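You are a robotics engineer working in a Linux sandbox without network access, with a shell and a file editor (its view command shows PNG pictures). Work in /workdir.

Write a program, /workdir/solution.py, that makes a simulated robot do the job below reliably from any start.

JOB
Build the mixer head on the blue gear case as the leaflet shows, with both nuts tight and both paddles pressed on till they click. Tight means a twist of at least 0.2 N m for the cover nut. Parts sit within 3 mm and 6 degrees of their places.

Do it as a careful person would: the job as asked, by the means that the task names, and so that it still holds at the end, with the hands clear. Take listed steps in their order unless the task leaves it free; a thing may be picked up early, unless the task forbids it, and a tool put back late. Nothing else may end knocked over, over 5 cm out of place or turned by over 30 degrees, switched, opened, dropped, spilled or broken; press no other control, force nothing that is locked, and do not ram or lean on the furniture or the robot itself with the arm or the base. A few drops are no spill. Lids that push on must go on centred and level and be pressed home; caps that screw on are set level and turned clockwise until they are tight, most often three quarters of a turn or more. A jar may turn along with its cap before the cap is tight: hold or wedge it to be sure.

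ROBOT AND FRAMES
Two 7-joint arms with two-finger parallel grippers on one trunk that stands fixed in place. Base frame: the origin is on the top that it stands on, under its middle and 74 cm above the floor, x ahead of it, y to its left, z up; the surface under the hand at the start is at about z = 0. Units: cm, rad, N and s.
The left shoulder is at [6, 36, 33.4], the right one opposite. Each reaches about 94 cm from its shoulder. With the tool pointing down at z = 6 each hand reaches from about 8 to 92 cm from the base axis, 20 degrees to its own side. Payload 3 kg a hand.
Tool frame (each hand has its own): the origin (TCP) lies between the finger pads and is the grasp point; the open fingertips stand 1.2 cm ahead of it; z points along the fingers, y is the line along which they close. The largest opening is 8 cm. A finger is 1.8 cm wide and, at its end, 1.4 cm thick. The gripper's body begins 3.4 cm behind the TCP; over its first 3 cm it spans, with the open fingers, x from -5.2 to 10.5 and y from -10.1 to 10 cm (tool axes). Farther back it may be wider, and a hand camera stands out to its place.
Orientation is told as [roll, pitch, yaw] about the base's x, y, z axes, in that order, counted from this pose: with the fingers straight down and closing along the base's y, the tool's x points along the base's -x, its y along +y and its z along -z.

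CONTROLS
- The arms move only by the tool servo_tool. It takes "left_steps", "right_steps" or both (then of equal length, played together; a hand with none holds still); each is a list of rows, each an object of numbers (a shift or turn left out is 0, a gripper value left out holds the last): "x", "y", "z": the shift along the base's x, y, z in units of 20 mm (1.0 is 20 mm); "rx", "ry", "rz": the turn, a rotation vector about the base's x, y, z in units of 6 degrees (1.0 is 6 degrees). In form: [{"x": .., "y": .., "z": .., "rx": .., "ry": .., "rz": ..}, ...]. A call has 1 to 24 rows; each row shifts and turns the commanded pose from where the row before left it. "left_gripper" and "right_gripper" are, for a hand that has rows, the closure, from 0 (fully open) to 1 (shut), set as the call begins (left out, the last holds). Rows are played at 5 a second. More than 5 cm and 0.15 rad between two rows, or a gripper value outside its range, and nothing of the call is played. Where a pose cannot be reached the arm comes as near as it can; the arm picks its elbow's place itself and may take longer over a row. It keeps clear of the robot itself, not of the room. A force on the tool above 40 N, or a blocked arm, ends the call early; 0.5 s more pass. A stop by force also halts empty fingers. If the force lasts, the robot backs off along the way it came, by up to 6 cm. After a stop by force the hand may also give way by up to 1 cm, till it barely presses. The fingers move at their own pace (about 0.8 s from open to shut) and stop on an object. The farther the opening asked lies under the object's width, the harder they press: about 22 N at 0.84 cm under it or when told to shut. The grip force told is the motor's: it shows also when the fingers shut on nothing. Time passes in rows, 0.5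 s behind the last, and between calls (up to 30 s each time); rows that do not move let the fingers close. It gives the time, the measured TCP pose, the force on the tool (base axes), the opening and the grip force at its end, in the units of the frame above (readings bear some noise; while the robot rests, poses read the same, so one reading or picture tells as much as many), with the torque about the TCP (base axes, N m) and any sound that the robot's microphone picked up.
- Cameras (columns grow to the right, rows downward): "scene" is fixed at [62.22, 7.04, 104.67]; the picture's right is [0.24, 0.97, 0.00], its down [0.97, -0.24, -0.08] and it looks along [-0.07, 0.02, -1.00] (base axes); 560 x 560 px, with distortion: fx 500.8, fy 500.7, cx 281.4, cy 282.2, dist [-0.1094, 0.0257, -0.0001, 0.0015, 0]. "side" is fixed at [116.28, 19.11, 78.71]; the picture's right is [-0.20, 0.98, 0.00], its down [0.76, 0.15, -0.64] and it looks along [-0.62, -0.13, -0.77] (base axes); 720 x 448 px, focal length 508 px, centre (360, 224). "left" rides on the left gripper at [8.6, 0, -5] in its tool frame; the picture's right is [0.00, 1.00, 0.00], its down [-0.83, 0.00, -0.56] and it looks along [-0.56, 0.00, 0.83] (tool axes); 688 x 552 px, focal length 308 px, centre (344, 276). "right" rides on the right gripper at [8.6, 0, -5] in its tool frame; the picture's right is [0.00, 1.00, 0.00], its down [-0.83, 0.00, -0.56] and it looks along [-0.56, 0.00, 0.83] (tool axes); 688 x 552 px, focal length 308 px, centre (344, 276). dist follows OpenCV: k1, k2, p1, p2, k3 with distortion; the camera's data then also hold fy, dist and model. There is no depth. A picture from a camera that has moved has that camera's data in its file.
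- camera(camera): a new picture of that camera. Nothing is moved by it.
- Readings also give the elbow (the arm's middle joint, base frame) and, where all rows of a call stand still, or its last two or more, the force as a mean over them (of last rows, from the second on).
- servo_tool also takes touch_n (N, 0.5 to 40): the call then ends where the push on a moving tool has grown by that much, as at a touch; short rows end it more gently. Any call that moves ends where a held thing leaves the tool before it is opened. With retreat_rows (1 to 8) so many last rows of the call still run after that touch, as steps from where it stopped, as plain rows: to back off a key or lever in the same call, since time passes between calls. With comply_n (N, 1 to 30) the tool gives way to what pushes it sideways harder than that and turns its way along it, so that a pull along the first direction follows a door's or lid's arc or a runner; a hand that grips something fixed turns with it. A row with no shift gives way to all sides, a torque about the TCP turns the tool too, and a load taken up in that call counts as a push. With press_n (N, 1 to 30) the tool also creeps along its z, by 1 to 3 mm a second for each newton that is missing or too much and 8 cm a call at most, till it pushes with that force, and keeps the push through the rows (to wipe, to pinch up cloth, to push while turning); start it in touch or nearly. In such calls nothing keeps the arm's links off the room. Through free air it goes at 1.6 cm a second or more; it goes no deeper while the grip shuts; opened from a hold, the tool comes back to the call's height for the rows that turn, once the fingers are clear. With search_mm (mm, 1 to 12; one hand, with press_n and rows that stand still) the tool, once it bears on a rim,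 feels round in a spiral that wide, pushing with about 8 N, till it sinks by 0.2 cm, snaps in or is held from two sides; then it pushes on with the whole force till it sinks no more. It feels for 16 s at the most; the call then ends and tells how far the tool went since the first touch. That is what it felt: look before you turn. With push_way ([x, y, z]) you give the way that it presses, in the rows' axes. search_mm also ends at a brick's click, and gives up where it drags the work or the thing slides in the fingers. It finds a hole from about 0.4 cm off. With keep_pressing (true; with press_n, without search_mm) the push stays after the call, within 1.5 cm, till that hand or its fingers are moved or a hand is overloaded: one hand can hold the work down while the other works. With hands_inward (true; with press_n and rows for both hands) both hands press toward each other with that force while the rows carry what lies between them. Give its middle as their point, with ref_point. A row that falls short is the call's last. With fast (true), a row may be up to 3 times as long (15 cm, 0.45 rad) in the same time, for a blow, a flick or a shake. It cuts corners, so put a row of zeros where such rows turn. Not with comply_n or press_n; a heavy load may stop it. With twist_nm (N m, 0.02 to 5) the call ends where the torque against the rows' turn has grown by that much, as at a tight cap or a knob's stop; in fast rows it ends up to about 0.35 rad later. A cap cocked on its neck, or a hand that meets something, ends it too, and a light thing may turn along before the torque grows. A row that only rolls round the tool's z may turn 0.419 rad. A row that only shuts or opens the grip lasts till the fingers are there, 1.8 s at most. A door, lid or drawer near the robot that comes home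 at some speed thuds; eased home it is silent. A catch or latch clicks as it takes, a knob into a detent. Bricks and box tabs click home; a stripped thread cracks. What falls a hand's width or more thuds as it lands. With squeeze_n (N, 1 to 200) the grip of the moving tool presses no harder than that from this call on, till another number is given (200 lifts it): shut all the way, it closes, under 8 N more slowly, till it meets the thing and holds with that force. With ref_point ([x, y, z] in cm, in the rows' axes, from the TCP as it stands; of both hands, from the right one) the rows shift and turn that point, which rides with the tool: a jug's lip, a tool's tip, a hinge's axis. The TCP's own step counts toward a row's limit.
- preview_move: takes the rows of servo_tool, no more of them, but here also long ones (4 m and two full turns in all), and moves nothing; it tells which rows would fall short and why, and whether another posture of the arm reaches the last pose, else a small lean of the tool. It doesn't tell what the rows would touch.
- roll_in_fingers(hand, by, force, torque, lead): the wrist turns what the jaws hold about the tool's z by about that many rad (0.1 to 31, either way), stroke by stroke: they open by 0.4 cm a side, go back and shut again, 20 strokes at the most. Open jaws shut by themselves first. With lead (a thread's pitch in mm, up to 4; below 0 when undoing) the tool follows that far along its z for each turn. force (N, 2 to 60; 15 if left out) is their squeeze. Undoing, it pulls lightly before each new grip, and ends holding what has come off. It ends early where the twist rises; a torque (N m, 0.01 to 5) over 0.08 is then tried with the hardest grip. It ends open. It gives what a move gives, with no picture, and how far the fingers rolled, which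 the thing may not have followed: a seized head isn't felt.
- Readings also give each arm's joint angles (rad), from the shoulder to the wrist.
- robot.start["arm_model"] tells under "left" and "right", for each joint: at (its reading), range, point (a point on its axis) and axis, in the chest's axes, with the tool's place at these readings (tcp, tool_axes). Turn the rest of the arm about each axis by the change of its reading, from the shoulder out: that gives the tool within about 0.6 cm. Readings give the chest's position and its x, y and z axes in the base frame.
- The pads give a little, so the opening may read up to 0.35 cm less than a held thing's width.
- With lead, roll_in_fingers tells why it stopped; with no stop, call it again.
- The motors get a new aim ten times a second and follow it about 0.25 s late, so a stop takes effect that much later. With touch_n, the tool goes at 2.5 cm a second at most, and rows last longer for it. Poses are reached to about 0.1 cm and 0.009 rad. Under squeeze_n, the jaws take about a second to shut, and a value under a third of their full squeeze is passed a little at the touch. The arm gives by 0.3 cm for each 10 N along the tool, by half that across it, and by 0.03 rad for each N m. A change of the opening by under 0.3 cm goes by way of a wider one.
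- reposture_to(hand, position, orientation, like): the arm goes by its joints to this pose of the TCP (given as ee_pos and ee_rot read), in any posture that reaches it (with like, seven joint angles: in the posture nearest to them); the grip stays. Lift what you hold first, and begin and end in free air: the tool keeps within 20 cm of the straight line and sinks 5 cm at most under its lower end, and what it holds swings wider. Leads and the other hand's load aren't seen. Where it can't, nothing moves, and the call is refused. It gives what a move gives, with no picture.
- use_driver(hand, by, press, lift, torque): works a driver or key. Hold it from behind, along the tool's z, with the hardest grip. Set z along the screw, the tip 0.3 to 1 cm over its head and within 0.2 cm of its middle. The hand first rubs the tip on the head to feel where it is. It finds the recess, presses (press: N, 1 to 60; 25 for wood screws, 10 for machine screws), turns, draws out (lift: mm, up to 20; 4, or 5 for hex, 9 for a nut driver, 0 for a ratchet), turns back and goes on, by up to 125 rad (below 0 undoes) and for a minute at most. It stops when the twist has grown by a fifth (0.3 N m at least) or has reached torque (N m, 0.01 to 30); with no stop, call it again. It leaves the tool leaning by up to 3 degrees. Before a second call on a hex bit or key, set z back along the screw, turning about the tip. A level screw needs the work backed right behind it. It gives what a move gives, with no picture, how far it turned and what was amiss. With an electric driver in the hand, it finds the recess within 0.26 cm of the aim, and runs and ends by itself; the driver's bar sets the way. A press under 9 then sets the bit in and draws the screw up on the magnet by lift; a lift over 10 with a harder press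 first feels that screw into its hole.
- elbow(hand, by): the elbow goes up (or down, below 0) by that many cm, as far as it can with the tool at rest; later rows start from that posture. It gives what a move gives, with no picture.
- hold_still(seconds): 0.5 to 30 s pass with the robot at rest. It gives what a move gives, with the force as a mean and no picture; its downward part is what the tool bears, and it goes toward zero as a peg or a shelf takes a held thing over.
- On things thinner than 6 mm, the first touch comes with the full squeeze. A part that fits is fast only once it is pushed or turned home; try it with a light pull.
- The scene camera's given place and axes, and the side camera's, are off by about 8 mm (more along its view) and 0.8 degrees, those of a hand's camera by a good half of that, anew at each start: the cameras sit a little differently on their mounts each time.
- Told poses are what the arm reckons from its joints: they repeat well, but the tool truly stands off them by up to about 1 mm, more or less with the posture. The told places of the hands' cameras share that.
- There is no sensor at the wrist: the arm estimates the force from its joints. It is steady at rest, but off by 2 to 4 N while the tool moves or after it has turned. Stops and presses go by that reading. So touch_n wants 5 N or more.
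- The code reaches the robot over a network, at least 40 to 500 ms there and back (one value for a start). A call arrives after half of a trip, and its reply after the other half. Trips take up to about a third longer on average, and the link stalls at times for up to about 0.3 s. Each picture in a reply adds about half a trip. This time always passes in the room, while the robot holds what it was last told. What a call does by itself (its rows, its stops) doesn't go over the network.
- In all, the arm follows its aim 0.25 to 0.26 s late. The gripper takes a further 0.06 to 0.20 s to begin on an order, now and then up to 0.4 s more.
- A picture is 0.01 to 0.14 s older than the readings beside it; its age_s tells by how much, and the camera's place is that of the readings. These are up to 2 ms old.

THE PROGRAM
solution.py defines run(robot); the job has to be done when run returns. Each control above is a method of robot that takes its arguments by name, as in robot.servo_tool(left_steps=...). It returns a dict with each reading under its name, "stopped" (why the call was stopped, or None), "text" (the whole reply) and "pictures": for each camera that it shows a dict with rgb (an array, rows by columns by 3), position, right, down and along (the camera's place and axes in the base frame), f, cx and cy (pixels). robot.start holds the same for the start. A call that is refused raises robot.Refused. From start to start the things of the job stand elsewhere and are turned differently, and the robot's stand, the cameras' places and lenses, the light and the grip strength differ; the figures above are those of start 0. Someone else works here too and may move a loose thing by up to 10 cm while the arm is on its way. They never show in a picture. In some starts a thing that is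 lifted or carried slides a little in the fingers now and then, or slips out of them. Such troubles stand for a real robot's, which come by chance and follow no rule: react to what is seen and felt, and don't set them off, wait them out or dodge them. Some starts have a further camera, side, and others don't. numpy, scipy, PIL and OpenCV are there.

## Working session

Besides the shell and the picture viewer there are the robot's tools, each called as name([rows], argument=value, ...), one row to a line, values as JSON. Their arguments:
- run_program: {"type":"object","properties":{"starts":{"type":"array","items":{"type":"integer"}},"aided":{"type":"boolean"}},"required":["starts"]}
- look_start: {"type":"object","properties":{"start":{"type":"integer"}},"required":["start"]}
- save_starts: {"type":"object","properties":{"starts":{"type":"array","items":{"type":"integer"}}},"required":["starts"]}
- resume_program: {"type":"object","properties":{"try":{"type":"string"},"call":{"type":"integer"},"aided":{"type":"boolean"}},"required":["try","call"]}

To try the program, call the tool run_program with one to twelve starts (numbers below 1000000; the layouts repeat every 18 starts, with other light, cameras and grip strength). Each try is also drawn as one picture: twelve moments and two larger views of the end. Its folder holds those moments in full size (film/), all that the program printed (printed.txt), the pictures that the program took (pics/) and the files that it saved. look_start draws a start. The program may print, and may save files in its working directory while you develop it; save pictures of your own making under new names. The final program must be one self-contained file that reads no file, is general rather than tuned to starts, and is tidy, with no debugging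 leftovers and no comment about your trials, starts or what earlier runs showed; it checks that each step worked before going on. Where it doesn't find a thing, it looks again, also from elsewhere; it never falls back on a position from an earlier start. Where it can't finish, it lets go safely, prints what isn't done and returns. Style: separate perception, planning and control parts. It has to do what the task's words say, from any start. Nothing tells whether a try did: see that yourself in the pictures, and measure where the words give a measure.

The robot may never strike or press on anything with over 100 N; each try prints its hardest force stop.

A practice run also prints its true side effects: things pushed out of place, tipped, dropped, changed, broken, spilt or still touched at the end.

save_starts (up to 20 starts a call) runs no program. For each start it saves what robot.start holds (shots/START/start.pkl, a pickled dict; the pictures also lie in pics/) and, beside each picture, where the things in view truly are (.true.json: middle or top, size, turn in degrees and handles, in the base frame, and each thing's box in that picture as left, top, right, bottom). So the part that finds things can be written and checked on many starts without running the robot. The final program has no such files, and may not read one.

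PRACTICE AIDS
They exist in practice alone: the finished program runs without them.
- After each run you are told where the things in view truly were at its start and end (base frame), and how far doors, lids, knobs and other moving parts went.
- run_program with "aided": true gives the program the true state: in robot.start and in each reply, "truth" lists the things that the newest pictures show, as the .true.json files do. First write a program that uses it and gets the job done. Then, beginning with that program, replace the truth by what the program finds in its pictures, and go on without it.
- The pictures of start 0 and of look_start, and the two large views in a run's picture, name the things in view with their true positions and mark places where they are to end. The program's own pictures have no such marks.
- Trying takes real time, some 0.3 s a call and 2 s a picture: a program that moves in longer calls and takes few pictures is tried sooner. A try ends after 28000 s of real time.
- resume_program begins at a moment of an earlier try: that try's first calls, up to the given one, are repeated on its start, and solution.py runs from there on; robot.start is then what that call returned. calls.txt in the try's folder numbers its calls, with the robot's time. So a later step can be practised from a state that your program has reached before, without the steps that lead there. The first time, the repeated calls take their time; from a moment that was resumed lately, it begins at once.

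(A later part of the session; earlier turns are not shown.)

```bash
cd /workdir; cat src/00_head* src/25_kinds* src/40_finder*
```

```text
"""Builds the mixer head on the blue gear case, in the order of the leaflet.

The file has six parts: geometry, models, perception, planning, control, and the job itself.
Lengths are in cm, angles in rad, forces in N. A pose is a 4 x 4 matrix in the base frame unless said otherwise.
"""
import itertools
from contextlib import suppress
from dataclasses import dataclass, replace
from functools import cached_property, lru_cache

import cv2
import numpy as np
from scipy.optimize import least_squares
from scipy.spatial import cKDTree
from scipy.spatial.transform import Rotation


@dataclass(frozen=True)
class Grip:
    """A way to hold a part. The fingers close level, `width` apart, about a point `offset` from the part's axis.

    Its `use` is to "fit" the part, to "move" it, to "right" it if it has fallen over or to "fetch" it out anyhow.
    """
    width: float
    tip: float = None               # height of the fingertips over the part's foot; without it, the middle is gripped
    spins: tuple = ()               # turns of the closing line from the part's y axis; any, if none is listed
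    offset: float = 0.0
    askew: float = 0.0              # the opening needed on top, if the part first has to turn flat between the fingers
    use: str = "fit"

    def suits(self, opening):
        return -0.4 < opening - self.width < 0.25 + self.askew * (self.use == "fetch")


@dataclass(frozen=True, eq=False)
class Kind:
    """A sort of part: how it looks, how it is held and where on the case it belongs."""
    name: str
    shape: Shape
    hues: tuple                     # how much red and blue outweigh green, against the table's grey
    lightness: tuple = (-3, 3)      # its range, as a logarithm against the table's
    period: float = 0.0             # the turn after which it looks the same again; 0 if it is round
    tumbles: tuple = ()             # tilts at which it can come to rest, other than upright
    teeter: float = 0.1             # the tilt from which it surely tips back onto its foot
    grips: tuple = ()
    seats: tuple = ()
    short: float = 0.0              # how far above its seat the hand can bring it straight down
    entry: float = 0.0              # how far above its seat it first meets what it goes on


@dataclass(eq=False)
class Part(Thing):
    """One part. While a hand holds it by `grip`, its pose is told in the tool frame."""
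    kind: Kind = None
    grip: Grip = None
    fitted: bool = False


def seats(places, height, yaw=0.0):
    return tuple(upright(*place, height, yaw) for place in places)


TOOTH = TURN / TEETH
MIDDLE = [(0.0, 0.0)]
ACROSS, ALONG = (0, np.pi), (TURN / 4, -TURN / 4)
ASKEW = tuple(side + turn for side in ACROSS for turn in (-0.6, -0.3, 0.3, 0.6))


def rescue_grips(width, tips, narrowest, widest):
    return *[Grip(width, tip, use="right") for tip in tips], Grip(narrowest, askew=widest - narrowest, use="fetch")


BUSHES = Kind("bronze bush", BUSH, (0.42, -0.68), tumbles=(1.89, np.pi), teeter=0.65,
              grips=(Grip(1.36, 0.56), *rescue_grips(2.12, (-0.3, -0.75, -1.2), 1.36, 2.3)),
              seats=seats(PINS, 3.0), entry=1.4)
SUN_GEAR = Kind("sun gear", SUN, (0.03, 0.04), (-3, -0.7), TOOTH, tumbles=(1.93,), teeter=0.65,
                grips=(Grip(1.8, 1.5), Grip(1.8, 2.5, use="move"), *rescue_grips(3.48, (-0.3,), 1.8, 4.4)),
                seats=seats(MIDDLE, 3.3), entry=1.6)
PLANETS = Kind("planet gear", PLANET, (0.04, 0), (-0.8, 3), TOOTH, tumbles=(1.8,), teeter=0.5,
               grips=(Grip(1.6, 2.2), Grip(1.6, 3.6), *rescue_grips(3.48, (-0.3,), 1.6, 6.0)),
               seats=seats(PINS, 3.3, TOOTH / 2), entry=1.25)
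SEALING_RING = Kind("sealing ring", RING, (0.08, -0.05), teeter=0.2,
                    grips=(Grip(0.6, 0.28, offset=6.285), Grip(0.6, 0.12, offset=6.285, askew=0.4, use="fetch")),
                    seats=seats(MIDDLE, 4.2), entry=0.8, short=0.68)
GEAR_COVER = Kind("gear cover", COVER, (0.06, 0), period=np.pi, teeter=0.2,
                  grips=(Grip(2.8, 1.0),), seats=seats(MIDDLE, 5.0), entry=3.8)
NUTS = Kind("cover nut", NUT, (0.24, -0.77), tumbles=(TURN / 4, np.pi), teeter=0.5,
            grips=(Grip(2.3, 0.7), *rescue_grips(2.3, (0.2, -0.4), 1.8, 2.8)),
            seats=seats(STUDS, 5.84), entry=0.96, short=0.7)
SEALS = Kind("shaft seal", SEAL, (0.6, -0.19), tumbles=(TURN / 4,), teeter=0.8,
             grips=(Grip(2.45, 0.15), *rescue_grips(2.45, (-0.45, -1.0), 0.9, 2.6)),
             seats=seats(PINS, 5.84), entry=2.96)
PADDLES = Kind("mixing paddle", PADDLE, (0.03, -0.05), period=np.pi, tumbles=(1.73,),
               grips=(Grip(0.58, 5.7, ACROSS), Grip(4.58, 4.3, ALONG, use="move"),
                      Grip(0.58, 5.7, ASKEW, askew=2, use="move"), Grip(2.26, 0.0, use="move"),
                      *rescue_grips(0, (), 0.58, 7.3)),
               seats=seats(PINS, 7.2, TOOTH / 2), entry=1.6)
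PADDLE_HOLDER = Kind("paddle holder", HOLDER, (-0.3, -0.18), period=np.pi)
STEPS = (BUSHES, SUN_GEAR, PLANETS, SEALING_RING, GEAR_COVER, NUTS, SEALS, PADDLES)


def resting(shape, point, tilt, yaw, spin=0.0):
    """The pose of the shape with its middle over the point and its lowest edge level with it."""
    axes = rotation(yaw * Z) @ rotation(tilt * X) @ rotation(spin * Z)
    return make_pose(point - axes @ shape.middle * (1, 1, 0) - (shape.skin @ axes[2]).min() * Z, axes)


def colours_at(points, views, screens=()):
    """The hues and the lightness that the pictures show at the points."""
    samples = [np.zeros((1, 3))]
    for view in views:
        samples.append(view.colours(view.index(view.project(points[view.sees(points, screens)]))))
    return np.vstack(samples)


def colour_match(kind, colours):
    """From 0 to 1, how well each colour suits the kind, be it paled by glare or deepened by shade."""
    hues, lightness, expected = colours[..., :2], colours[..., 2], np.array(kind.hues)
    strength = np.clip(hues @ expected / (expected @ expected), 0.45, 1.6)
    off_hue = np.maximum(0, norm(hues - strength[..., None] * expected) - 0.08) / 0.15
    return 1 / (1 + off_hue ** 2 + (lightness - np.clip(lightness, *kind.lightness)) ** 2)


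def likeness(kind, pose, views, screens=()):
    """From 0 to 1, how well edges and colour bear out a part of that kind at that pose."""
    flesh = apply(pose, kind.shape.flesh)
    in_sight = max([view.sees(flesh, screens).mean() for view in views], default=0)
    colour = np.median(colours_at(flesh, views, screens), 0)
    return support(kind.shape, pose, views, screens) * colour_match(kind, colour) * min(1, in_sight / 0.5)


def best_views(views, point, screens, count=3):
    """Close views of the point from different sides."""
    around = point + grid((-1.5, 1.5), (-1.5, 1.5), (1, 3))
    merits = np.array([view.sees(around, screens).mean() ** 3 / norm(view.eye - point) for view in views])
    sights, chosen = unit([view.eye - point for view in views]), []
    while len(chosen) < count and merits.max() > 0.002:
        chosen.append(views[merits.argmax()])
        merits *= np.minimum(1, norm(sights - sights[merits.argmax()]) / 0.6) ** 0.5
    return chosen


def levels_near(point, things):
    """The heights of the surfaces round a point, on which something could lie."""
    probes = point * (1, 1, 0) + grid((-1.2, 0, 1.2), (-1.2, 0, 1.2), np.arange(0.05, 9, 0.1))
    solid = np.any([thing.distance(probes) < 0 for thing in things], 0)
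    tops, counts = np.unique(np.max(((probes[:, 2] + 0.05) * solid).reshape(9, -1), 1), return_counts=True)
    return tops[counts >= min(3, counts.max())]


class Finder:
    """Finds parts within an area, in pictures of the hand cameras."""
    CELL = 0.25
    BEYOND_DOUBT, SURE, LIKELY = 0.6, 0.48, 0.35

    def __init__(self, views, area, known):
        self.views, self.known = views, list(known)
        self.corner = area.min(0) * (1, 1, 0) - (8, 8, 0)
        self.size = np.ceil(np.ptp(area, axis=0)[:2] + 16).astype(int)
        cells = self.cells(self.CELL, 0)
        self.inside = cKDTree(area[:, :2]).query(cells[..., :2], distance_upper_bound=3)[0] < 3
        self.inside &= np.all([thing.distance(cells + 2 * Z) > 0 for thing in known if thing.berth], 0)
        self.map = np.max([self.edge_map(height + 0.4) for height in np.unique(area[:, 2])], 0)

    def cells(self, width, height):
        xs, ys = (np.arange(width / 2, length, width) for length in self.size)
        return self.corner + grid(xs, ys, [height]).reshape(len(xs), len(ys), 3)

    def edge_map(self, height):
        """For each cell of the level plane at that height, how far the pictures agree that there are edges."""
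        fine, coarse = self.cells(self.CELL, height), self.cells(1, height).reshape(-1, 3)
        sums, weights = np.zeros((2, *fine.shape[:2]))
        for view in self.views:
            distances = norm(coarse - view.eye)
            weight = (view.sees(coarse, self.known) * (distances < 48) / distances ** 2).reshape(self.size)
            if weight.any():
                weight = cv2.resize(weight, fine.shape[1::-1], interpolation=cv2.INTER_NEAREST)
                edges = cv2.dilate(view.busy(), np.ones((3, 3)))[view.index(view.project(fine))]
                sums += weight * np.log(cv2.GaussianBlur(edges, (0, 0), 1.2) + 0.03)
                weights += weight
        return (np.exp(sums / (weights + 1e-12)) * (weights > 0)).astype(np.float32)

    def drawing(self, shape, pose, corner, size, width):
        """The shape's edges from above, as an image like the map."""
        image = np.zeros(size, np.float32)
        points = apply(pose, shape.visible_edges(apply(inverse(pose), pose[:3, 3] + (1, 1, 500)), self.CELL)[0])
        for cell in ((points - corner) / self.CELL).astype(int):
            cv2.circle(image, cell[1::-1].tolist(), round(width / 2 / self.CELL), 1, -1)
        return image

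    def peaks(self, image, least):
        """The points at which the image is highest, and their cells, best first."""
        tops = (image >= cv2.dilate(image, np.ones((7, 7)))) & (image > least) & self.inside
        cells = np.argwhere(tops)[np.argsort(-image[tops])]
        return [(self.corner + np.append((cell + 0.5) * self.CELL, 0), tuple(cell)) for cell in cells]

    def fit(self, kind, poses, radius, views, rise=0.0):
        """The likeness of the best fit near these poses, and the part there."""
        pose, score = best_match(kind.shape, poses, radius, 0.25, views, self.known, rise)
        if score < 0.5:
            return 0.0, None
        loose = 0.3 if tilt_of(pose) > 0.1 or rise and kind.shape.span > 6 else 0.02
        doubts = [0.3, 0.3, 0.05 + loose, loose / 4, loose / 4, 0.15 if kind.period or loose > 0.1 else 0]
        pose = refine(kind.shape, pose, views, doubts, (4, 3, 2, 1.5), self.known)
        part, score = Part(kind.shape, pose, kind=kind), likeness(kind, pose, views, self.known)
        if loose > 0.1 and score > 0.3:
            part.pose, score = max((pose, score), locate(part, views, self.known, 0.5), key=lambda fit: fit[1])
        witnesses = sum(view.sees(apply(part.pose, kind.shape.flesh), self.known).mean() > 0.3 for view in views)
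        return (0.0, None) if self.clashes(part) else (score * (1 if witnesses > 1 else 0.7), part)

    def find_large(self, kind):
        """The best fit of a large part that lies level."""
        yaws, side = np.arange(0, kind.period + 0.01, 0.12), int(2 * kind.shape.span / self.CELL) // 2 * 2 + 9
        corner = -side * self.CELL / 2
        patterns = [self.drawing(kind.shape, upright(0, 0, 0, yaw), corner, (side, side), 0.5) for yaw in yaws]
        matches = np.array([cv2.filter2D(self.map, -1, (p - p.mean() / 2) / p.sum()) for p in patterns])
        fits = [(0.0, None)]
        for point, cell in self.peaks(matches.max(0), 0.2)[:6]:
            yaw, views = yaws[matches[(..., *cell)].argmax()], best_views(self.views, point, self.known)
            poses = [upright(*point[:2], level, yaw + turn) for turn in ((-0.1, 0, 0.1) if kind.period else (0,))
                     for level in levels_near(point, self.known)]
            fits.append(self.fit(kind, poses, 0.75, views))
        return max(fits, key=lambda fit: fit[0])

    def fit_large(self, kind, point):
        """The best fit of a large part that reaches to the point and is propped on other things."""
        views, tilts = best_views(self.views, point + 3 * Z, self.known, 4), either_way(1.05, 0.15)
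        poses = [resting(kind.shape, point, np.hypot(x, y), np.arctan2(y, x))
                 for x, y in grid(tilts, tilts) if np.hypot(x, y) < 1.1]
        pose, _ = best_match(kind.shape, poses, 7, 0.7, views, rise=8.5)
        turns = grid(either_way(0.06, 0.06), either_way(0.06, 0.06), [0])
        poses = [moved(pose, -0.75 * Z, turn) @ upright(0, 0, 0, yaw)
                 for turn in turns for yaw in np.arange(0, kind.period + 0.01, 0.12)]
        return self.fit(kind, poses, 0.75, views, 1.5)

    def fit_small(self, kinds, point, stance):
        """The best fit at the point among parts that are "upright", "at rest" on a level or "propped" anyhow."""
        levels, fits = levels_near(point, self.known), [(0.0, None)]
        views = best_views(self.views, point + levels.max() * Z, self.known, 4 if stance == "propped" else 3)
        colours = colours_at(point + grid(*[np.linspace(-1.2, 1.2, 7)] * 2, levels + 0.6), views, self.known)
        for kind in [kind for kind in dict.fromkeys(kinds) if np.mean(colour_match(kind, colours) > 0.8) > 0.06]:
            tilts = {"upright": [0], "at rest": [0, *kind.tumbles], "propped": np.linspace(0, np.pi, 17)}[stance]
            spins = np.arange(0, np.pi, TURN / 8) if stance == "propped" and kind.period > 1 else [0]
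            for tilt in tilts:
                lying = 0 < tilt < np.pi
                yaws = np.arange(0, TURN, 0.2) if lying else np.arange(0, kind.period + 0.01, 0.1)
                turns = grid(yaws, spins if lying else [0])
                poses = [resting(kind.shape, point + level * Z, tilt, *turn) for turn in turns for level in levels]
                rise = 3.5 * (stance == "propped" and levels.max() > 2)
                fits.append(self.fit(kind, poses, 1 + kind.shape.span * (0.4 if lying else 0.2), views, rise))
        return max(fits, key=lambda fit: fit[0])

    def clashes(self, part):
        flesh = apply(part.pose, part.shape.flesh)
        return any(np.mean(thing.distance(flesh) < 0.1) > 0.25 for thing in self.known)

    def spots(self):
        """Places with edges, those first that no known thing accounts for."""
        drawings = [self.drawing(thing.shape, thing.pose, self.corner, self.map.shape, 1.5) for thing in self.known]
        unexplained = cv2.GaussianBlur(self.map * (1 - 0.6 * np.max(drawings, 0)), (0, 0), 0.75 / self.CELL)
        return [point for point, _ in self.peaks(unexplained, 0.22)[:60]]

    def find(self, kinds, nooks=None, refuted=()):
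        """As many parts of these kinds as there are to be seen. A kind is listed once for each part that is sought.

        With `nooks`, points where a part is easily missed, the search is thorough and takes doubtful finds too,
        the less readily the more often a find was `refuted` there.
        """
        wanted, found, doubtful = list(kinds), [], []

        def offer(score, part, least):
            if part is not None and part.kind in wanted and not self.clashes(part):
                if score - 0.06 * min(3, sum(norm(part.middle - point) < 2 for point in refuted)) < least:
                    doubtful.append((score, part))
                    return
                part.pose = settled(part, self.known)
                wanted.remove(part.kind)
                found.append(part)
                self.known.append(part)

        for kind in [kind for kind in wanted if kind.shape.span > 6]:
            offer(*self.find_large(kind), self.LIKELY)
        clear, faint = np.split(np.reshape(self.spots(), (-1, 3)), [len(kinds) + 3])
        for point in [*clear, *([] if nooks is None else nooks)]:
            for kind in [kind for kind in wanted if kind.shape.span > 6 and kind.seats]:
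                offer(*self.fit_large(kind, point), self.SURE)
        rounds = [(clear, "upright"), (clear, "at rest"), (faint, "upright"), (faint, "at rest")]
        for spots, stance in rounds + [(clear[:2] if nooks is None else [*clear, *nooks], "propped")]:
            for point in spots:
                small = [kind for kind in wanted if kind.shape.span < 6]
                taken = any(thing.shape.span < 6 and norm((thing.middle - point)[:2]) < 1.7 for thing in self.known)
                if small and (stance == "propped" or not taken):
                    score, part = self.fit_small(small, point, stance)
                    least = self.BEYOND_DOUBT if stance == "upright" else self.SURE
                    offer(score - 0.05 * (stance == "propped"), part, least)
        for score, part in sorted(doubtful, key=lambda fit: -fit[0]):
            offer(score, part, self.SURE if nooks is None else self.LIKELY)
        return found
```

```bash
cd /workdir; cat src/45_track* src/60_grasps*
```

```text
def locate(part, views, screens, radius):
    """The pose of a part that rests about where it was last seen, and its likeness there."""
    kind, lying = part.kind, np.sin(tilt_of(part.pose)) > 0.04
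    loose = 0.1 * (lying and len(views) > 1)
    across = unit(np.cross(part.pose[:3, 2], Z))
    turns = either_way(0.2 * bool(kind.period or lying), 0.1)
    poses = [moved(part.pose, rise * Z, turn * Z + tilt * across, part.middle)
             for turn, tilt, rise in grid(turns, either_way(loose, 0.05), either_way(2 * loose, 0.1))]
    pose, _ = best_match(part.shape, poses, radius, max(0.08, radius / 10), views, screens)
    doubts = [0.3, 0.3, loose, loose / 3, loose / 3, 0.15 * (len(poses) > 1)]
    pose = refine(part.shape, pose, views, doubts, (4, 3, 2, 1.5, 1.5), screens)
    return pose, likeness(kind, pose, views, screens)


def settled(part, things):
    """The pose of a part that was seen about at rest, set truly so on the surface under it."""
    tilt = tilt_of(part.pose)
    rest = min((0, *part.kind.tumbles), key=lambda rest: abs(rest - tilt))
    pose = moved(part.pose, turn=(tilt - rest) * unit(np.cross(part.pose[:3, 2], Z)), about=part.middle)
    drop = min(apply(pose, part.shape.skin)[:, 2].min() - levels_near(part.middle, things), key=abs)
    return moved(pose, -drop * Z) if abs(tilt - rest) < (0.12 if rest else 0.06) and abs(drop) < 0.4 else part.pose


def pose_in_hand(load, view, screens):
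    """The pose in the tool frame of a part that is still held as it was gripped, and its support in the picture."""
    spin = 0.06 * bool(load.kind.period)
    poses = [view.tool @ load.pose @ upright(0, 0, 0, turn) for turn in either_way(spin, 0.03)]
    shifts = grid(either_way(0.12, 0.04), either_way(0.21, 0.03), [0]) @ view.tool[:3, :3].T
    pose, _ = search(load.shape, poses, shifts, [view], 0, screens)
    pose = refine(load.shape, pose, [view], [0.1, 0.1, 0, 0.01, 0, spin], (3, 2, 1.5, 1.5), screens, view.tool)
    return inverse(view.tool) @ pose, support(load.shape, pose, [view], screens)


def pose_after_slide(load, view):
    """The pose in the tool frame of a part that may have slid and turned between the fingers, and its support."""
    def edge_count(pose):
        return len(view.outline(load.shape, inverse(view.pose) @ pose).points)

    fits, to_fingertips = [], FINGER_TIP - 0.3 - apply(load.pose, load.shape.skin)[:, 2].min()
    doubts = [0.3, 0.1, 0.3, 0.03, 0.1, 0.08 * bool(load.kind.period)]
    for swing, slide, drop, coarseness in ((0.36, 0.9, 1.2, 1), (np.pi, 1.4, 3.5, 2)):
        droops, step = either_way(0.16 * (load.kind is SEALING_RING), 0.02 * coarseness), 0.06 * coarseness
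        turns = make_pose(axes=rotation(grid(droops, either_way(swing, 0.04 * coarseness), [0])))
        drops = np.arange(0.3 - slide, np.clip(to_fingertips, 0.6, drop), step)
        shifts = grid(either_way(slide, step), either_way(0.1, 0.1), drops) @ view.tool[:3, :3].T
        pose, _ = search(load.shape, view.tool @ turns @ load.pose, shifts, [view], 0.8 * step)
        pose = refine(load.shape, pose, [view], doubts, frame=view.tool)
        in_sight = min(1, edge_count(pose) / (0.95 * edge_count(view.tool @ load.pose) + 1))
        fits.append((inverse(view.tool) @ pose, support(load.shape, pose, [view]) * in_sight))
        if fits[-1][1] > 0.45:
            break
    return max(fits, key=lambda fit: fit[1])


def displacement(things, view, screens):
    """How far the things, taken as one, seem shifted in the picture. The arm's reckoning is off by that much."""
    def placer(thing):
        return lambda shift: inverse(view.pose) @ moved(thing.pose, shift)

    terms = [(view, thing.shape, placer(thing), [other for other in (*things, *screens) if other is not thing])
             for thing in things]
    return adjust(terms, [0.08, 0.08, 0.04], (4, 3, 2, 1.5, 1.5))


def on_seat(kind, seat, views, screens):
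    """The pose of a part that has been put on its seat, however far down it got, and its support there."""
    tilts = either_way(0.06 * (kind.shape.span > 6), 0.02)
    turns = grid(tilts, tilts, either_way(0.2 * (bool(kind.period) and len(tilts) == 1), 0.05))
    shifts = grid([0], [0], np.arange(-0.06, kind.entry + 0.2, 0.06))
    pose, _ = search(kind.shape, [moved(seat, turn=turn) for turn in turns], shifts, views, 0.04, screens)
    doubts = [0.03, 0.03, 0.2, 0.01, 0.01, 0.1 * bool(kind.period)]
    pose = refine(kind.shape, pose, views, doubts, (3, 2, 1.5, 1.5), screens)
    return pose, support(kind.shape, pose, views, screens)


PLAY = 1.2              # how much wider than the part the fingers open to take it
RELEASE_PLAY = 0.6      # and to let it go
TIP_HEIGHT = 0.17       # the least height of the fingertips over the table
NUT_SWING = 2.45        # how far the tool swings to either side to turn a nut
LEANS = np.radians(np.arange(-55, 56, 5))


@dataclass
class Grasp:
    """A grip on a part, with the tool at a yaw and leaning about its closing line."""
    grip: Grip
    yaw: float
    lean: float
    play: float = PLAY
    cost: float = 0.0

    @property
    def opening(self):
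        return self.grip.width + self.grip.askew + self.play

    def pose_on(self, part):
        """The tool's pose, with the middle of the pads on the part and the fingertips clear of the table."""
        axis, closing = part.pose[:3, 2], heading(self.yaw + TURN / 4)
        axes = rotation(self.lean * closing) @ rotation(self.yaw * Z) @ TOOL_DOWN
        pad = grid((-FINGER_HALF_WIDTH, FINGER_HALF_WIDTH), [0], (-0.9, 0.7)) @ axes.T
        height = part.shape.height / 2 if self.grip.tip is None else self.grip.tip - (pad @ axis).min()
        middle = part.pose[:3, 3] + height * axis + self.grip.offset * unit(closing - axis * (axis @ closing))
        floor = apply(part.pose, part.shape.skin)[:, 2].min()
        middle[2] = max(middle[2], max(floor, 0) + TIP_HEIGHT - pad[:, 2].min())
        return make_pose(middle - PAD_MIDDLE * axes[:, 2], axes)

    def load(self, part, tool=None):
        """The part as the hand will hold it. If it may or may not turn flat there, as low as it may hang."""
        held = inverse(self.pose_on(part)) @ part.pose
        if tool is not None:
            held[::2, 3] = (inverse(tool) @ part.pose)[::2, 3]
        turn = wrap(np.arctan2(-held[1, 0], held[1, 1]), np.pi) if self.grip.spins == ASKEW else 0
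        load = replace(part, pose=held @ upright(0, 0, 0, turn), grip=self.grip)
        return max(load, turned_flat(load), key=lambda hanging: hanging.middle[2])


def turned_flat(load):
    """A part that is held by its rim, as it lies when it neither droops nor rises from the fingers."""
    turn = np.arcsin(load.pose[1, 2] * bool(load.grip.offset)) * unit(np.cross(Y, load.pose[:3, 2]))
    return replace(load, pose=moved(load.pose, turn=turn, about=PAD_MIDDLE * Z))


def stands(part):
    return tilt_of(part.pose) < 0.15


def grasp_yaws(part, grip, count=32):
    """The tool's yaws at which the fingers close level and, unless they fetch it anyhow, square to the part's axis."""
    if grip.use in ("right", "fetch") if stands(part) else grip.spins == ASKEW:
        return []
    if grip.spins:
        lines = heading(np.array(grip.spins) + TURN / 4) @ part.pose[:3, :3].T
    elif grip.use == "fetch" and grip.offset:
        at_lowest_point = np.arctan2(part.pose[1, 2], part.pose[0, 2]) - TURN / 4
        return at_lowest_point + np.linspace(0.6, TURN - 0.6, count)
    elif grip.use != "fetch" and np.sin(tilt_of(part.pose)) > 0.15:
        lines = np.outer((1, -1), unit(np.cross(part.pose[:3, 2], Z)))
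    else:
        return np.arange(count) * TURN / count
    return [np.arctan2(y, x) - TURN / 4 for x, y, z in lines if abs(z) < 0.3]


def stand_off(part, pose):
    """How far the tool has to rise from a grasp for the fingertips to be over the part."""
    return apply(part.pose, part.shape.skin)[:, 2].max() + 1.3 - apply(pose, finger_balls(0)[:, :3])[:, 2].min()


def raised(places, height):
    return places + np.multiply.outer(height, np.eye(6)[2])


def closes_on(part, poses, grip):
    """For each pose of the tool, whether the pads come to bear on the part where the grip wants them."""
    filling = hand_balls(grip.width + grip.askew + RELEASE_PLAY)
    pads = grid(either_way(0.6, 0.3), either_way(grip.width / 2, grip.width / 2), np.arange(-0.7, 1, 0.2))
    gaps = part.distance(apply(poses, pads[pads[:, 1] != 0])).min(1) * (grip.use != "fetch")
    return (np.min(part.distance(apply(poses, filling[:, :3])) - filling[:, 3], 1) > 0.05) & (gaps < 0.1)


def hidden_share(part, tool, things):
    """How much of the part the things hide from the hand's camera."""
    samples, eye = apply(part.pose, part.shape.flesh[:30]), apply(tool, CAMERA)
    return np.any([thing.hides(samples, eye) for thing in things], 0).mean()


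def possible_grasps(chain, part, things, leans):
    """The grasps that the arm can come down to, each with its cost."""
    found = []
    for rank, grip in enumerate(part.kind.grips):
        grasps = [Grasp(grip, yaw, lean) for yaw in grasp_yaws(part, grip) for lean in leans]
        for play in (PLAY, RELEASE_PLAY):
            if not grasps or grip.width + grip.askew + play > FULL_OPENING:
                continue
            poses = np.array([grasp.pose_on(part) for grasp in grasps])
            places, filling = chain.place_of(poses), hand_balls(grip.width + grip.askew + play)
            rises = np.array([stand_off(part, pose) for pose in poses])
            costs = np.where(closes_on(part, poses, grip), 0, np.inf)
            for share in (0, 0.5, 1):
                left = np.isfinite(costs)
                on_the_way = raised(places, share * rises)[left]
                costs[left] = np.maximum(costs[left], awkwardness(chain, on_the_way, filling, things))
            costs += rank + 3 * (PLAY - play)
            found += [replace(grasp, play=play, cost=cost + 5 * grasp.lean ** 2 + 3 * hidden_share(part, pose, things))
                      for grasp, pose, cost in zip(grasps, poses, costs) if np.isfinite(cost)]
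            grasps = [grasp for grasp, cost in zip(grasps, costs) if np.isinf(cost)]
    return found


def turned(pose, step):
    return np.array([pose @ upright(0, 0, 0, yaw) for yaw in np.arange(0, TURN - 0.01, step)])


def seat_choices(chain, load, seat, things):
    """The turns of a seat that suit a held part, and what it costs to bring it to each."""
    poses = turned(seat, load.kind.period or TURN / 32)
    places, filling = chain.place_of(poses @ inverse(load.pose)), hand_balls(load.grip.width + RELEASE_PLAY)
    rises = load.kind.short + 0.4, load.kind.short + 1.5
    costs = np.max([awkwardness(chain, raised(places, rise), filling, things) for rise in rises], 0)
    if load.kind is NUTS:
        costs += np.minimum(costs, 10).mean() + 2 * np.abs(chain.swing(places) - NUT_SWING)
    return poses, costs


def next_grasps(part):
    """Poses of the tool from which a part can be fitted if it stands, and else be turned toward standing."""
    grips, leans = (part.kind.grips[:1], [0]) if stands(part) else (part.kind.grips[:2], [-0.7, 0.7])
    poses = [Grasp(grip, yaw, lean).pose_on(part)
             for grip in grips for yaw in grasp_yaws(part, grip, 8) for lean in leans]
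    return [pose for pose in poses if pose[:2, 2] @ part.pose[:2, 2] < 0.01]


def resting_tilt(kind, tilt):
    """The tilt into which a part tips when it is let go on the table."""
    return 0 if tilt <= kind.teeter else min(kind.tumbles or [0], key=lambda tumble: abs(tumble - tilt))


def at_rest(kind, pose):
    skin, tilt = apply(pose, kind.shape.skin), tilt_of(pose)
    turn = (tilt - resting_tilt(kind, tilt)) * unit(np.cross(pose[:3, 2], Z))
    return moved(pose, turn=turn, about=skin[skin[:, 2].argmin()])


class Spots:
    """The best free spots of the table round the case, as places to set down a part that comes from `origin`."""
    YAWS = np.arange(0, TURN, TURN / 12)

    def __init__(self, kind, origin, middle, chains, things):
        self.kind, self.chains, self.things = kind, chains, things
        self.regrip_costs = lru_cache(None)(self.regrip_costs)
        points = middle + grid(either_way(32, 4), either_way(32, 4), [0])
        free = np.min([thing.distance(points + Z) - 2 * thing.berth for thing in things], 0)
        free -= np.ptp(kind.shape.box, axis=0).max() / 2
        usable = (free > 1.2) & (norm(points - middle) < 33) & (points[:, 0] > 18)
        self.points = points[usable]
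        drawbacks = np.maximum(0, 5 - free[usable]) ** 2 / 3 + norm(self.points - middle) / 20
        drawbacks += norm(self.points - origin) / 20
        best = np.argsort(drawbacks + np.minimum(self.regrip_costs(0, 0), self.regrip_costs(0, TURN / 4)))[:40]
        self.points, self.drawbacks = self.points[best], drawbacks[best]
        self.regrip_costs.cache_clear()

    def costs(self, chain, tools, width):
        """For each pose of the tool, told from a spot, its cost at each spot."""
        poses = make_pose(self.points + 0.1 * Z) @ np.array(tools)[:, None]
        costs = awkwardness(chain, chain.place_of(poses.reshape(-1, 4, 4)), hand_balls(width + PLAY), self.things)
        return costs.reshape(len(tools), len(self.points))

    def regrip_costs(self, tilt, yaw):
        """For each spot, what it costs to take up again a part that rests there."""
        part = Part(self.kind.shape, resting(self.kind.shape, np.zeros(3), tilt, yaw), kind=self.kind)
        return np.min([self.costs(chain, next_grasps(part), self.kind.grips[0].width) for chain in self.chains], (0, 1))

    def drawback(self, tilt):
        rest = resting_tilt(self.kind, tilt)
        return 15 * rest + 10 * abs(tilt - rest) + 20 * (abs(tilt - rest) > self.kind.teeter)

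    def choices(self, chain, load):
        """Poses at which to let a held part go, and the cost of each."""
        if load.grip.use == "fetch":
            level_line, tilts = np.cross(load.pose[2, :3], Z), self.kind.tumbles or [0]
        else:
            level_line = load.pose[1]
            tilts = sorted([*np.arange(0, np.pi, 0.15), *self.kind.tumbles], key=self.drawback)
        width = load.grip.width + load.grip.askew * (load.grip.use == "fetch")
        roll, filling = np.arctan2(level_line[1], level_line[0]), hand_balls(width + PLAY)
        poses, costs = [make_pose([Z])], [np.array([np.inf])]
        for tilt, spin in itertools.product(tilts, (-roll, np.pi - roll)):
            stances = np.array([resting(load.shape, np.zeros(3), tilt, yaw, spin) for yaw in self.YAWS])
            tools, rest = stances @ inverse(load.pose), resting_tilt(self.kind, tilt)
            promising = self.drawback(tilt) < np.concatenate(costs).min()
            if promising and room_for_balls(tools[0], filling, []).min() > -0.05:
                yaws = self.YAWS if rest else wrap(self.YAWS + spin, np.pi).round(1) * (self.kind is PADDLES)
                later = np.array([self.regrip_costs(rest, yaw) for yaw in yaws])
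                poses.append((make_pose(self.points) @ stances[:, None]).reshape(-1, 4, 4))
                costs.append(np.ravel(self.costs(chain, tools, width) + 1.5 * np.minimum(later, 30)
                                      + self.drawbacks + self.drawback(tilt)))
        return np.concatenate(poses), np.concatenate(costs)


def free_swing(chain, posture, place, swing, filling, things):
    """How far the upright tool can turn on the spot toward that swing, with hand and arm clear of the things."""
    turns = np.linspace(0, swing - chain.swing(place), 30)
    poses = tool_pose(place + np.outer(turns, np.eye(6)[5]))
    postures = chain.follow(posture, poses[None])[0][0]
    rooms = (room_for(chain.link_centres(postures), chain.balls[:, 3] + ARM_BERTH, things),
             room_for_balls(poses, filling[filling[:, 3] >= 1], things) - 0.5,
             np.minimum(postures - chain.limits[0], chain.limits[1] - postures) - 0.08)
    free = np.all([np.all(room >= np.minimum(room[0], 0), 1) for room in rooms], 0)
    return turns[np.cumprod(free).sum() - 1]
```

```bash
cd /workdir; cat src/80_bench* src/85_handling*
```

```text
# ======================================================================================================================
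# The job
# ======================================================================================================================

class Bench:
    """The arms and what is known of the things round them. One arm works at a time; the other waits at its side."""

    def __init__(self, robot):
        self.link = Link(robot)
        self.arms = [Arm(self.link, name) for name in ("left", "right")]
        self.working = None
        self.fixtures = [Thing(TRUNK, make_pose(), 0.2)]
        self.fixtures += [Thing(ARM_STAND, upright(*arm.chain.shoulder[:2]), 0.2) for arm in self.arms]
        self.case = self.leaflet = None
        self.parts = []
        self.refuted = []

    @property
    def able(self):
        return [arm for arm in self.arms if arm.mount is not None]

    def things(self, *but):
        return [thing for thing in (*self.fixtures, self.case, self.leaflet, *self.parts) if thing and thing not in but]

    @staticmethod
    def waiting_place(arm, swing=0.6):
        bearing = swing * arm.chain.side
        return np.r_[arm.chain.shoulder + 42 * heading(bearing) + 9 * Z, 0, 0, bearing + arm.chain.middle_yaw]

    def use(self, arm):
        """Sends the other arm aside, or both if none is given."""
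        if self.working not in (arm, None):
            self.working.travel(self.waiting_place(self.working), self.things())
            self.working.reposture()
        self.working = arm

    def overview(self, camera):
        """A picture from a fixed camera, with the arms blanked out."""
        view = self.link.view(camera)
        for arm in self.arms:
            view.cover(arm.chain.link_centres(arm.read("joint angles")), arm.chain.balls[:, 3] + 2)
            view.cover(apply(arm.pose, HAND_BALLS[:, :3]), HAND_BALLS[:, 3] + 3)
        return view

    def find_landmarks(self):
        """Lifts the arms out of the picture and finds the case and the leaflet roughly."""
        cameras = [camera for camera in ("scene", "side") if camera in self.link.robot.start["pictures"]]
        for swing, camera in itertools.product((0.6, 1.0), cameras):
            for arm in self.arms:
                aside = self.waiting_place(arm, swing)
                arm.follow([np.r_[arm.place[:2], aside[2], arm.place[3:]], aside], opening=FULL_OPENING)
            view = self.overview(camera)
            middle = find_blue(view)
            leaflet = None if middle is None else find_leaflet(view, middle)
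            if leaflet is not None:
                self.case, self.leaflet = Thing(PLATED_CASE, make_pose(middle), 3), Thing(LEAFLET, leaflet, 4)
                return view
        raise Setback("the gear case and the leaflet weren't found")

    def measure_case(self, arm):
        """Circles the case, to learn where it stands and how the hand's camera sits. Gives the pictures."""
        self.use(arm)
        middle, views = apply(self.case.pose, CASE.middle), []
        sights = (27, 0, 0.45), (16, -2.3, 0.5), (14, -0.8, 0.55), (20, 0.8, 0.3), (15, 2.3, 0.55)
        for distance, turn, angle in sights:
            yaw = arm.chain.bearing(middle) + arm.chain.middle_yaw + turn
            places = np.array([viewing_place(middle, distance + more, yaw, angle) for more in (0, 2, 4, 8)])
            for place in places[awkwardness(arm.chain, places, hand_balls(FULL_OPENING), self.things()) < 0.3][:1]:
                arm.travel(place, self.things(), opening=FULL_OPENING)
                views.append(arm.look())
                found = find_case(middle, views[-1]) if self.case.berth else None
                if found is not None:
                    self.case = Thing(PLATED_CASE, upright(*found[:2, 3], 0, yaw_of(found)))
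                    middle = apply(self.case.pose, CASE.middle)
        if self.case.berth or len(views) < 3:
            raise Setback(f"the {arm.name} camera got no good look at the gear case")
        mount, case = calibrate(views, self.case.pose, [0.6, 0.6, 0.9, 0.01, 0.01, 0.01], [2, 2, 0.05])
        for view in views:
            view.pose = view.told @ mount
        note("calibrated", arm.name, len(views), mount[:3, 3], case[:2, 3], round(support(CASE, case, views), 2))
        if support(CASE, case, views) < 0.45:
            raise Setback(f"the {arm.name} camera's pictures of the gear case don't agree")
        arm.mount, self.case.pose = mount, case
        return views

    def look_at_case(self, arm, *newcomers):
        """A picture of the hand's camera, set true by the case and the fitted parts, and how far off it was."""
        view = arm.look()
        fitted = [Thing(CASE, self.case.pose), *[part for part in self.parts if part.fitted and part not in newcomers]]
        off = displacement(fitted, view, [*newcomers, *[part for part in self.parts if not part.fitted]])
        view.pose, view.tool = moved(view.pose, -off), moved(view.tool, -off)
        return view, off

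    def work_area(self, spacing):
        """Points of the table top round the case."""
        points = grid(np.arange(-52, 52, spacing), np.arange(-34, 34, spacing), [0.5])
        points = points @ self.leaflet.pose[:3, :3].T + self.case.pose[:3, 3]
        free = np.all([thing.distance(points) > 0.5 for thing in (*self.fixtures, self.leaflet)], 0)
        return points[free & (points[:, 0] > -4) & (points[:, 0] < 102)]

    def survey(self, arm, points, views, most):
        """Takes pictures until each point is in two of them, as far as this arm gets. Gives the new ones."""
        self.use(arm)
        screens, new = [*self.fixtures, self.case, self.leaflet], []
        wanted = np.full(len(points), 2) - sum(in_good_view(view.tool, points, screens) for view in views)
        for place in plan_survey(arm.chain, arm.place, points, wanted, screens, most):
            with suppress(Setback):
                arm.travel(place, self.things(), opening=FULL_OPENING)
                new.append(arm.look())
        return new

    def place_leaflet(self, overview):
        """Finds the leaflet more closely, now that the case shows how the fixed camera truly sits."""
        mount, _ = calibrate([overview], self.case.pose, [0.8, 0.8, 1.5] + [0.014] * 3, [0] * 3)
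        overview.pose = overview.told @ mount
        leaflet = find_leaflet(overview, self.case.pose[:3, 3])
        if leaflet is not None:
            self.leaflet = Thing(LEAFLET, leaflet, 1.5)

    def get_to_know(self):
        """Finds the case, the leaflet and the parts. An arm whose camera can't be set true takes no further part."""
        overview, views = self.find_landmarks(), []
        for arm in sorted(self.arms, key=lambda arm: -self.leaflet.distance(arm.chain.shoulder)):
            with suppress(Setback):
                views += self.measure_case(arm)
                if self.able == [arm]:
                    self.place_leaflet(overview)
                points = self.work_area(4)
                nearer = np.argmin([norm(points - other.chain.shoulder) for other in self.arms], 0)
                views += self.survey(arm, points[nearer == self.arms.index(arm)], views, 8)
        if not self.able:
            raise Setback("neither hand's camera got a good look at the gear case")
        self.parts = Finder(views, self.work_area(2), self.things()).find([PADDLE_HOLDER, *self.missing()], nooks=[])
        note("found", len(self.parts), "missing", [kind.name for kind in self.missing()])

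    def missing(self):
        """The kinds of the parts whose places aren't known, once for each such part."""
        known = [part.kind for part in self.parts] + [arm.load.kind for arm in self.arms if arm.load]
        return [kind for kind in STEPS for _ in kind.seats[known.count(kind):]]

    def search_for_missing(self, near=None, radius=14):
        """Looks round a point, or else thoroughly all over the bench, for the parts whose places aren't known."""
        points, views = self.work_area(2), []
        in_case = norm(points[:, :2] - self.case.pose[:2, 3]) < 6.5
        points[in_case, 2] = levels_near(self.case.middle, self.things()).min()
        points = points if near is None else points[norm(points[:, :2] - near[:2]) < radius]
        on_case = apply(self.case.pose, grid((-3.5, 0, 3.5), (-4, 0, 4), [0]))
        arms = sorted(self.able, key=lambda arm: arm is not self.working)
        for arm in arms:
            if self.missing() and len(points):
                views += self.survey(arm, points[::3], views, 8)
                nooks = on_case if near is None and arm is arms[-1] else None
                self.parts += Finder(views, points, self.things()).find(self.missing(), nooks, self.refuted)
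        note("searched", near, "missing", [kind.name for kind in self.missing()], self.parts[-1].middle, round(tilt_of(self.parts[-1].pose), 2))

    def lose(self, part):
        """Forgets where a part was thought to be, and looks for it round there."""
        self.parts.remove(part)
        self.refuted.append(part.middle)
        self.search_for_missing(part.middle)


@dataclass
class Plan:
    """Which arm takes a part how, and whether it goes to its seat or first to a better spot of the table."""
    arm: Arm
    part: Part
    grasp: Grasp
    cost: float
    to_seat: bool = True


def cheapest(plans):
    return min([plan for plan in plans if plan and np.isfinite(plan.cost)], key=lambda plan: plan.cost, default=None)


class Handler:
    """Picks parts up and sets them down."""
    LOOKOUT = 10.5      # a height of the tool at which the fingers pass over any loose part

    def __init__(self, bench):
        self.bench = bench
        self.refused = []
        self.dice = np.random.default_rng(0)

    def grasps(self, part, leans):
        """Plans for all grasps on the part, the cheapest first."""
        plans = []
        for arm in self.bench.able:
            for grasp in possible_grasps(arm.chain, part, self.bench.things(part), leans):
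                place = arm.chain.place_of(grasp.pose_on(part))
                failed = sum(6 * np.exp(-effort(place - other) / 6) + 3 * np.exp(-norm((place - other)[:2]) / 6)
                             for by, other in self.refused if by is arm)
                plans.append(Plan(arm, part, grasp, grasp.cost + failed + 0.7 * (arm is not self.bench.working)))
        return sorted(plans, key=lambda plan: plan.cost)

    def plan_to_seat(self, part, seat):
        """The best way to take a part straight to its seat with an upright tool, or None."""
        if not stands(part):
            return None
        plans = [plan for plan in self.grasps(part, [0.0]) if plan.grasp.grip.use == "fit" and plan.cost < 6]
        for plan in plans:
            plan.cost += seat_choices(plan.arm.chain, plan.grasp.load(part), seat, self.bench.things(part))[1].min()
        return cheapest(plans)

    def spots(self, part, origin):
        bench = self.bench
        return Spots(part.kind, origin, bench.case.pose[:3, 3], [arm.chain for arm in bench.able], bench.things(part))

    def plan_to_table(self, part):
        """The best way to stand a part up on a free spot, or to come nearer to that, or None."""
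        spots, best, tried = self.spots(part, part.middle), None, set()
        for plan in self.grasps(part, LEANS):
            load = turned_flat(plan.grasp.load(part))
            key = plan.arm.name, load.grip, round(np.arctan2(load.pose[0, 2], -load.pose[2, 2]) / 0.05)
            if key not in tried and plan.cost < (best.cost if best else np.inf):
                tried.add(key)
                cost = plan.cost + spots.choices(plan.arm.chain, load)[1].min()
                best = cheapest([best, replace(plan, cost=cost, to_seat=False)])
        return best

    def confirm(self, part, views, radius):
        """Corrects the part's pose from new pictures, unless it is hidden in them. If it has gone, looks for it."""
        if all(hidden_share(part, view.tool, self.bench.things(part)) > 0.5 for view in views):
            return
        pose, score = locate(part, views, self.bench.things(part), radius)
        note("seen", part.kind.name, pose[:3, 3], "moved", difference(part.pose, pose)[0], "score", round(score, 2))
        if score < 0.35:
            self.bench.lose(part)
            raise Setback(f"the {part.kind.name} isn't where it was")
        part.pose = pose

    @staticmethod
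    def aim_at(plan):
        """The place of the planned grasp on the part as it is now seen."""
        yaws = np.array(grasp_yaws(plan.part, plan.grasp.grip))
        if not len(yaws):
            raise Setback(f"the {plan.part.kind.name} doesn't lie as it seemed to")
        plan.grasp.yaw = yaws[np.abs(wrap(yaws - plan.grasp.yaw)).argmin()]
        return plan.arm.chain.place_of(plan.grasp.pose_on(plan.part))

    def approach(self, plan):
        """Brings the open fingers over the part, looking at it on the way down. Gives the place they came from."""
        bench, arm, part = self.bench, plan.arm, plan.part
        bench.use(arm)
        place = self.aim_at(plan)
        rise = stand_off(part, tool_pose(place))
        rises = np.linspace(rise, max(rise + 2.5, self.LOOKOUT - place[2]), 6)
        costs = awkwardness(arm.chain, raised(place, rises), hand_balls(plan.grasp.opening), bench.things())
        lookout = rises[max(0, np.cumprod(costs < costs[0] + 1.5).sum() - 1)]
        try:
            arm.travel(raised(place, lookout), bench.things(), [place], plan.grasp.opening)
        except Setback:
            self.refused.append((arm, place))
            raise
        views, overhead = [arm.look()], arm.place
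        self.confirm(part, views, 1.2)
        arm.follow([raised(self.aim_at(plan), rise)], 2.5)
        views.append(arm.look())
        if tilt_of(part.pose) > 0.04:
            self.confirm(part, views, 0.3)
            part.pose = settled(part, bench.things(part))
        self.confirm(part, views[-1:], 0.3)
        return overhead

    @staticmethod
    def close_in(plan, place):
        """Comes down round the part and shuts the fingers. Gives the grip that they have got."""
        arm, part = plan.arm, plan.part
        arm.play(arm.eased([arm.place, raised(place, arm.place[2] - place[2] - 0.6), place], 0.45), touch_n=11)
        if arm.pose[2, 3] > place[2] + 0.25:
            raise Setback(f"the fingers met something over the {part.kind.name}")
        with suppress(Setback):
            arm.set_fingers(0)
            note("grip", arm.opening, arm.read("grip_force"), "off", difference(tool_pose(place), arm.pose))
            for grip in (plan.grasp.grip, *part.kind.grips * (not stands(part))):
                if grip.suits(arm.opening):
                    return grip
        arm.set_fingers(max(plan.grasp.opening, arm.opening + RELEASE_PLAY))
        raise Setback(f"the fingers didn't close on the {part.kind.name} as they should")

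    def take(self, plan):
        """Grips the part and lifts it off what it rests on."""
        bench, arm, part = self.bench, plan.arm, plan.part
        overhead, place = self.approach(plan), self.aim_at(plan)
        try:
            grip = self.close_in(plan, place)
        except Setback:
            self.refused.append((arm, place))
            arm.rise(overhead[2] - arm.place[2], 2)
            raise
        bench.parts.remove(part)
        arm.load = replace(plan.grasp.load(part, arm.pose), grip=grip)
        arm.load.pose, _ = pose_in_hand(arm.load, arm.look(), bench.things())
        note("held", arm.load.pose[:3, 3], round(_, 2))
        if part.kind is SEALING_RING and not stands(part):
            arm.follow([raised(arm.place, overhead[2] - arm.place[2])], 0.7)
        else:
            self.lift(arm)

    @staticmethod
    def lift(arm):
        """Raises the held part off the table, or off the peg that it may be on."""
        on_table = (arm.pose @ arm.load.pose)[2, 3] < 0.5
        arm.follow([raised(arm.place, 1.4 if on_table else arm.load.kind.entry + 1)], 0.7)

    def has_slid(self, arm, view):
        """Corrects the pose of the part in the fingers from a picture. Tells whether it has slid by much."""
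        load, before = arm.load, arm.load.pose
        if not arm.holds:
            raise Setback(f"the {load.kind.name} has slipped out of the fingers")
        load.pose, steady_support = pose_in_hand(load, view, self.bench.parts)
        slid, slid_support = pose_after_slide(load, view)
        pixels = [view.project(apply(view.tool @ pose, load.shape.skin)) for pose in (load.pose, slid)]
        margin = 0.05 if norm(pixels[0] - pixels[1]).mean() > 3.5 else 0.15
        note("hold", difference(before, load.pose)[0], round(steady_support, 2), *difference(before, slid), round(slid_support, 2), "px %.1f" % norm(pixels[0] - pixels[1]).mean())
        if steady_support > max(0.3, slid_support - margin):
            return False
        load.pose = slid
        return slid_support < 0.5 or norm(apply(slid, load.shape.skin) - apply(before, load.shape.skin)).max() > 0.25

    def bring(self, arm, tools, costs, height):
        """Carries the held part to `height` over the best of these tool poses that there is a way to. Tells which."""
        things, failure = self.bench.things(), Setback(f"there is no room to put the {arm.load.kind.name} down")
        places = arm.chain.place_of(tools)
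        costs = costs + effort(places - arm.place) / 45
        for _ in range(4):
            if np.isinf(costs.min()):
                break
            place, heights = places[costs.argmin()], height + np.arange(0, 9, 0.4)
            filling = hand_balls(arm.opening, arm.load)
            room = room_for_balls(tool_pose(raised(place, heights)), filling[filling[:, 3] < 1], things).min(1)
            clear_from_here_up = np.minimum.accumulate(room[::-1])[::-1] > 1
            try:
                arm.travel(raised(place, heights[clear_from_here_up.argmax()]), things, [place])
            except NoWay as no_way:
                failure, costs = no_way, np.where(effort(places - place) < 6, np.inf, costs)
                continue
            return costs.argmin()
        raise failure

    def release(self, arm, play):
        """Opens the fingers and lifts them off. Gives the part, at the pose at which it was let go."""
        part = replace(arm.load, pose=arm.pose @ arm.load.pose)
        arm.play([moved(arm.aim, (arm.pose[2, 3] - arm.aim[2, 3] + 0.06) * Z)])
        arm.set_fingers(arm.opening + play)
        arm.load = None
        self.bench.parts.append(part)
        arm.rise(stand_off(part, arm.pose) + 0.5)
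        return part

    def set_down(self, arm):
        """Puts the held part on a free spot of the table, upright if that can be done."""
        load, spots = arm.load, self.spots(arm.load, arm.place[:3])
        for _ in range(3):
            poses, costs = spots.choices(arm.chain, turned_flat(load))
            tools = poses @ inverse(turned_flat(load).pose)
            best = self.bring(arm, tools, costs, 1.4)
            if load.grip.use == "fetch" or not self.has_slid(arm, arm.look()):
                break
        arm.feel((tools[best, 2, 3] - 0.1 - arm.aim[2, 3]) * Z, 7, 0.15)
        self.release(arm, PLAY).pose = at_rest(load.kind, poses[best])

    def free_hand(self):
        """After a setback, sets down what the working hand still holds, or looks for what it has lost."""
        arm = self.bench.working
        for _ in range(2):
            if arm.holds:
                with suppress(Setback):
                    self.lift(arm)
                    self.set_down(arm)
        if arm.holds:
            with suppress(Setback):
                arm.feel(-(arm.pose @ arm.load.pose)[2, 3] * Z, 11)
                self.release(arm, RELEASE_PLAY)
        if arm.load:
            near, arm.load = (arm.pose @ arm.load.pose)[:3, 3], None
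            arm.set_fingers(arm.opening + RELEASE_PLAY)
            arm.rise(max(4, self.LOOKOUT - arm.place[2]), 2)
            self.bench.search_for_missing(near)

    def poke(self, part, drag):
        """Presses lightly on the part's highest point with the shut fingers, and draws them along."""
        bench, skin = self.bench, apply(part.pose, part.shape.skin)
        aside = either_way(0.4, 0.4)
        round_top = tool_pose(grid(aside, aside, [FINGER_TIP], [0], [0], Spots.YAWS))
        poses = make_pose(skin[skin[:, 2].argmax()]) @ round_top
        costs = np.array([sum(awkwardness(arm.chain, arm.chain.place_of(ends), hand_balls(0), bench.things(part))
                              for ends in (poses, make_pose(drag) @ poses)) + (arm is not bench.working)
                          for arm in bench.able])
        if np.isinf(costs.min()):
            raise Setback(f"no finger gets to the {part.kind.name}")
        arm = bench.able[costs.min(1).argmin()]
        place = arm.chain.place_of(poses[costs.min(0).argmin()])
        bench.use(arm)
        arm.travel(raised(place, 1.5), bench.things(), [place], opening=0)
        if arm.feel(-2.3 * Z, 7, 0.15):
            arm.feel(drag, 15)
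        arm.rise(3)

    def nudge(self, part):
        """Drags a part that no grip gets hold of toward more room, and looks for it anew."""
        bench, drags = self.bench, 2 * heading(Spots.YAWS)
        path = apply(part.pose, part.shape.skin) + np.multiply.outer(np.linspace(0.25, 1, 4), drags)[:, :, None]
        room = room_beside(path + 0.3 * Z, 0, bench.things(part))
        merits = room.mean((0, 2)) + room.min((0, 2)) + self.dice.normal(0, 0.05, len(drags))
        with suppress(Setback):
            self.poke(part, drags[merits.argmax()])
        bench.lose(part)
```

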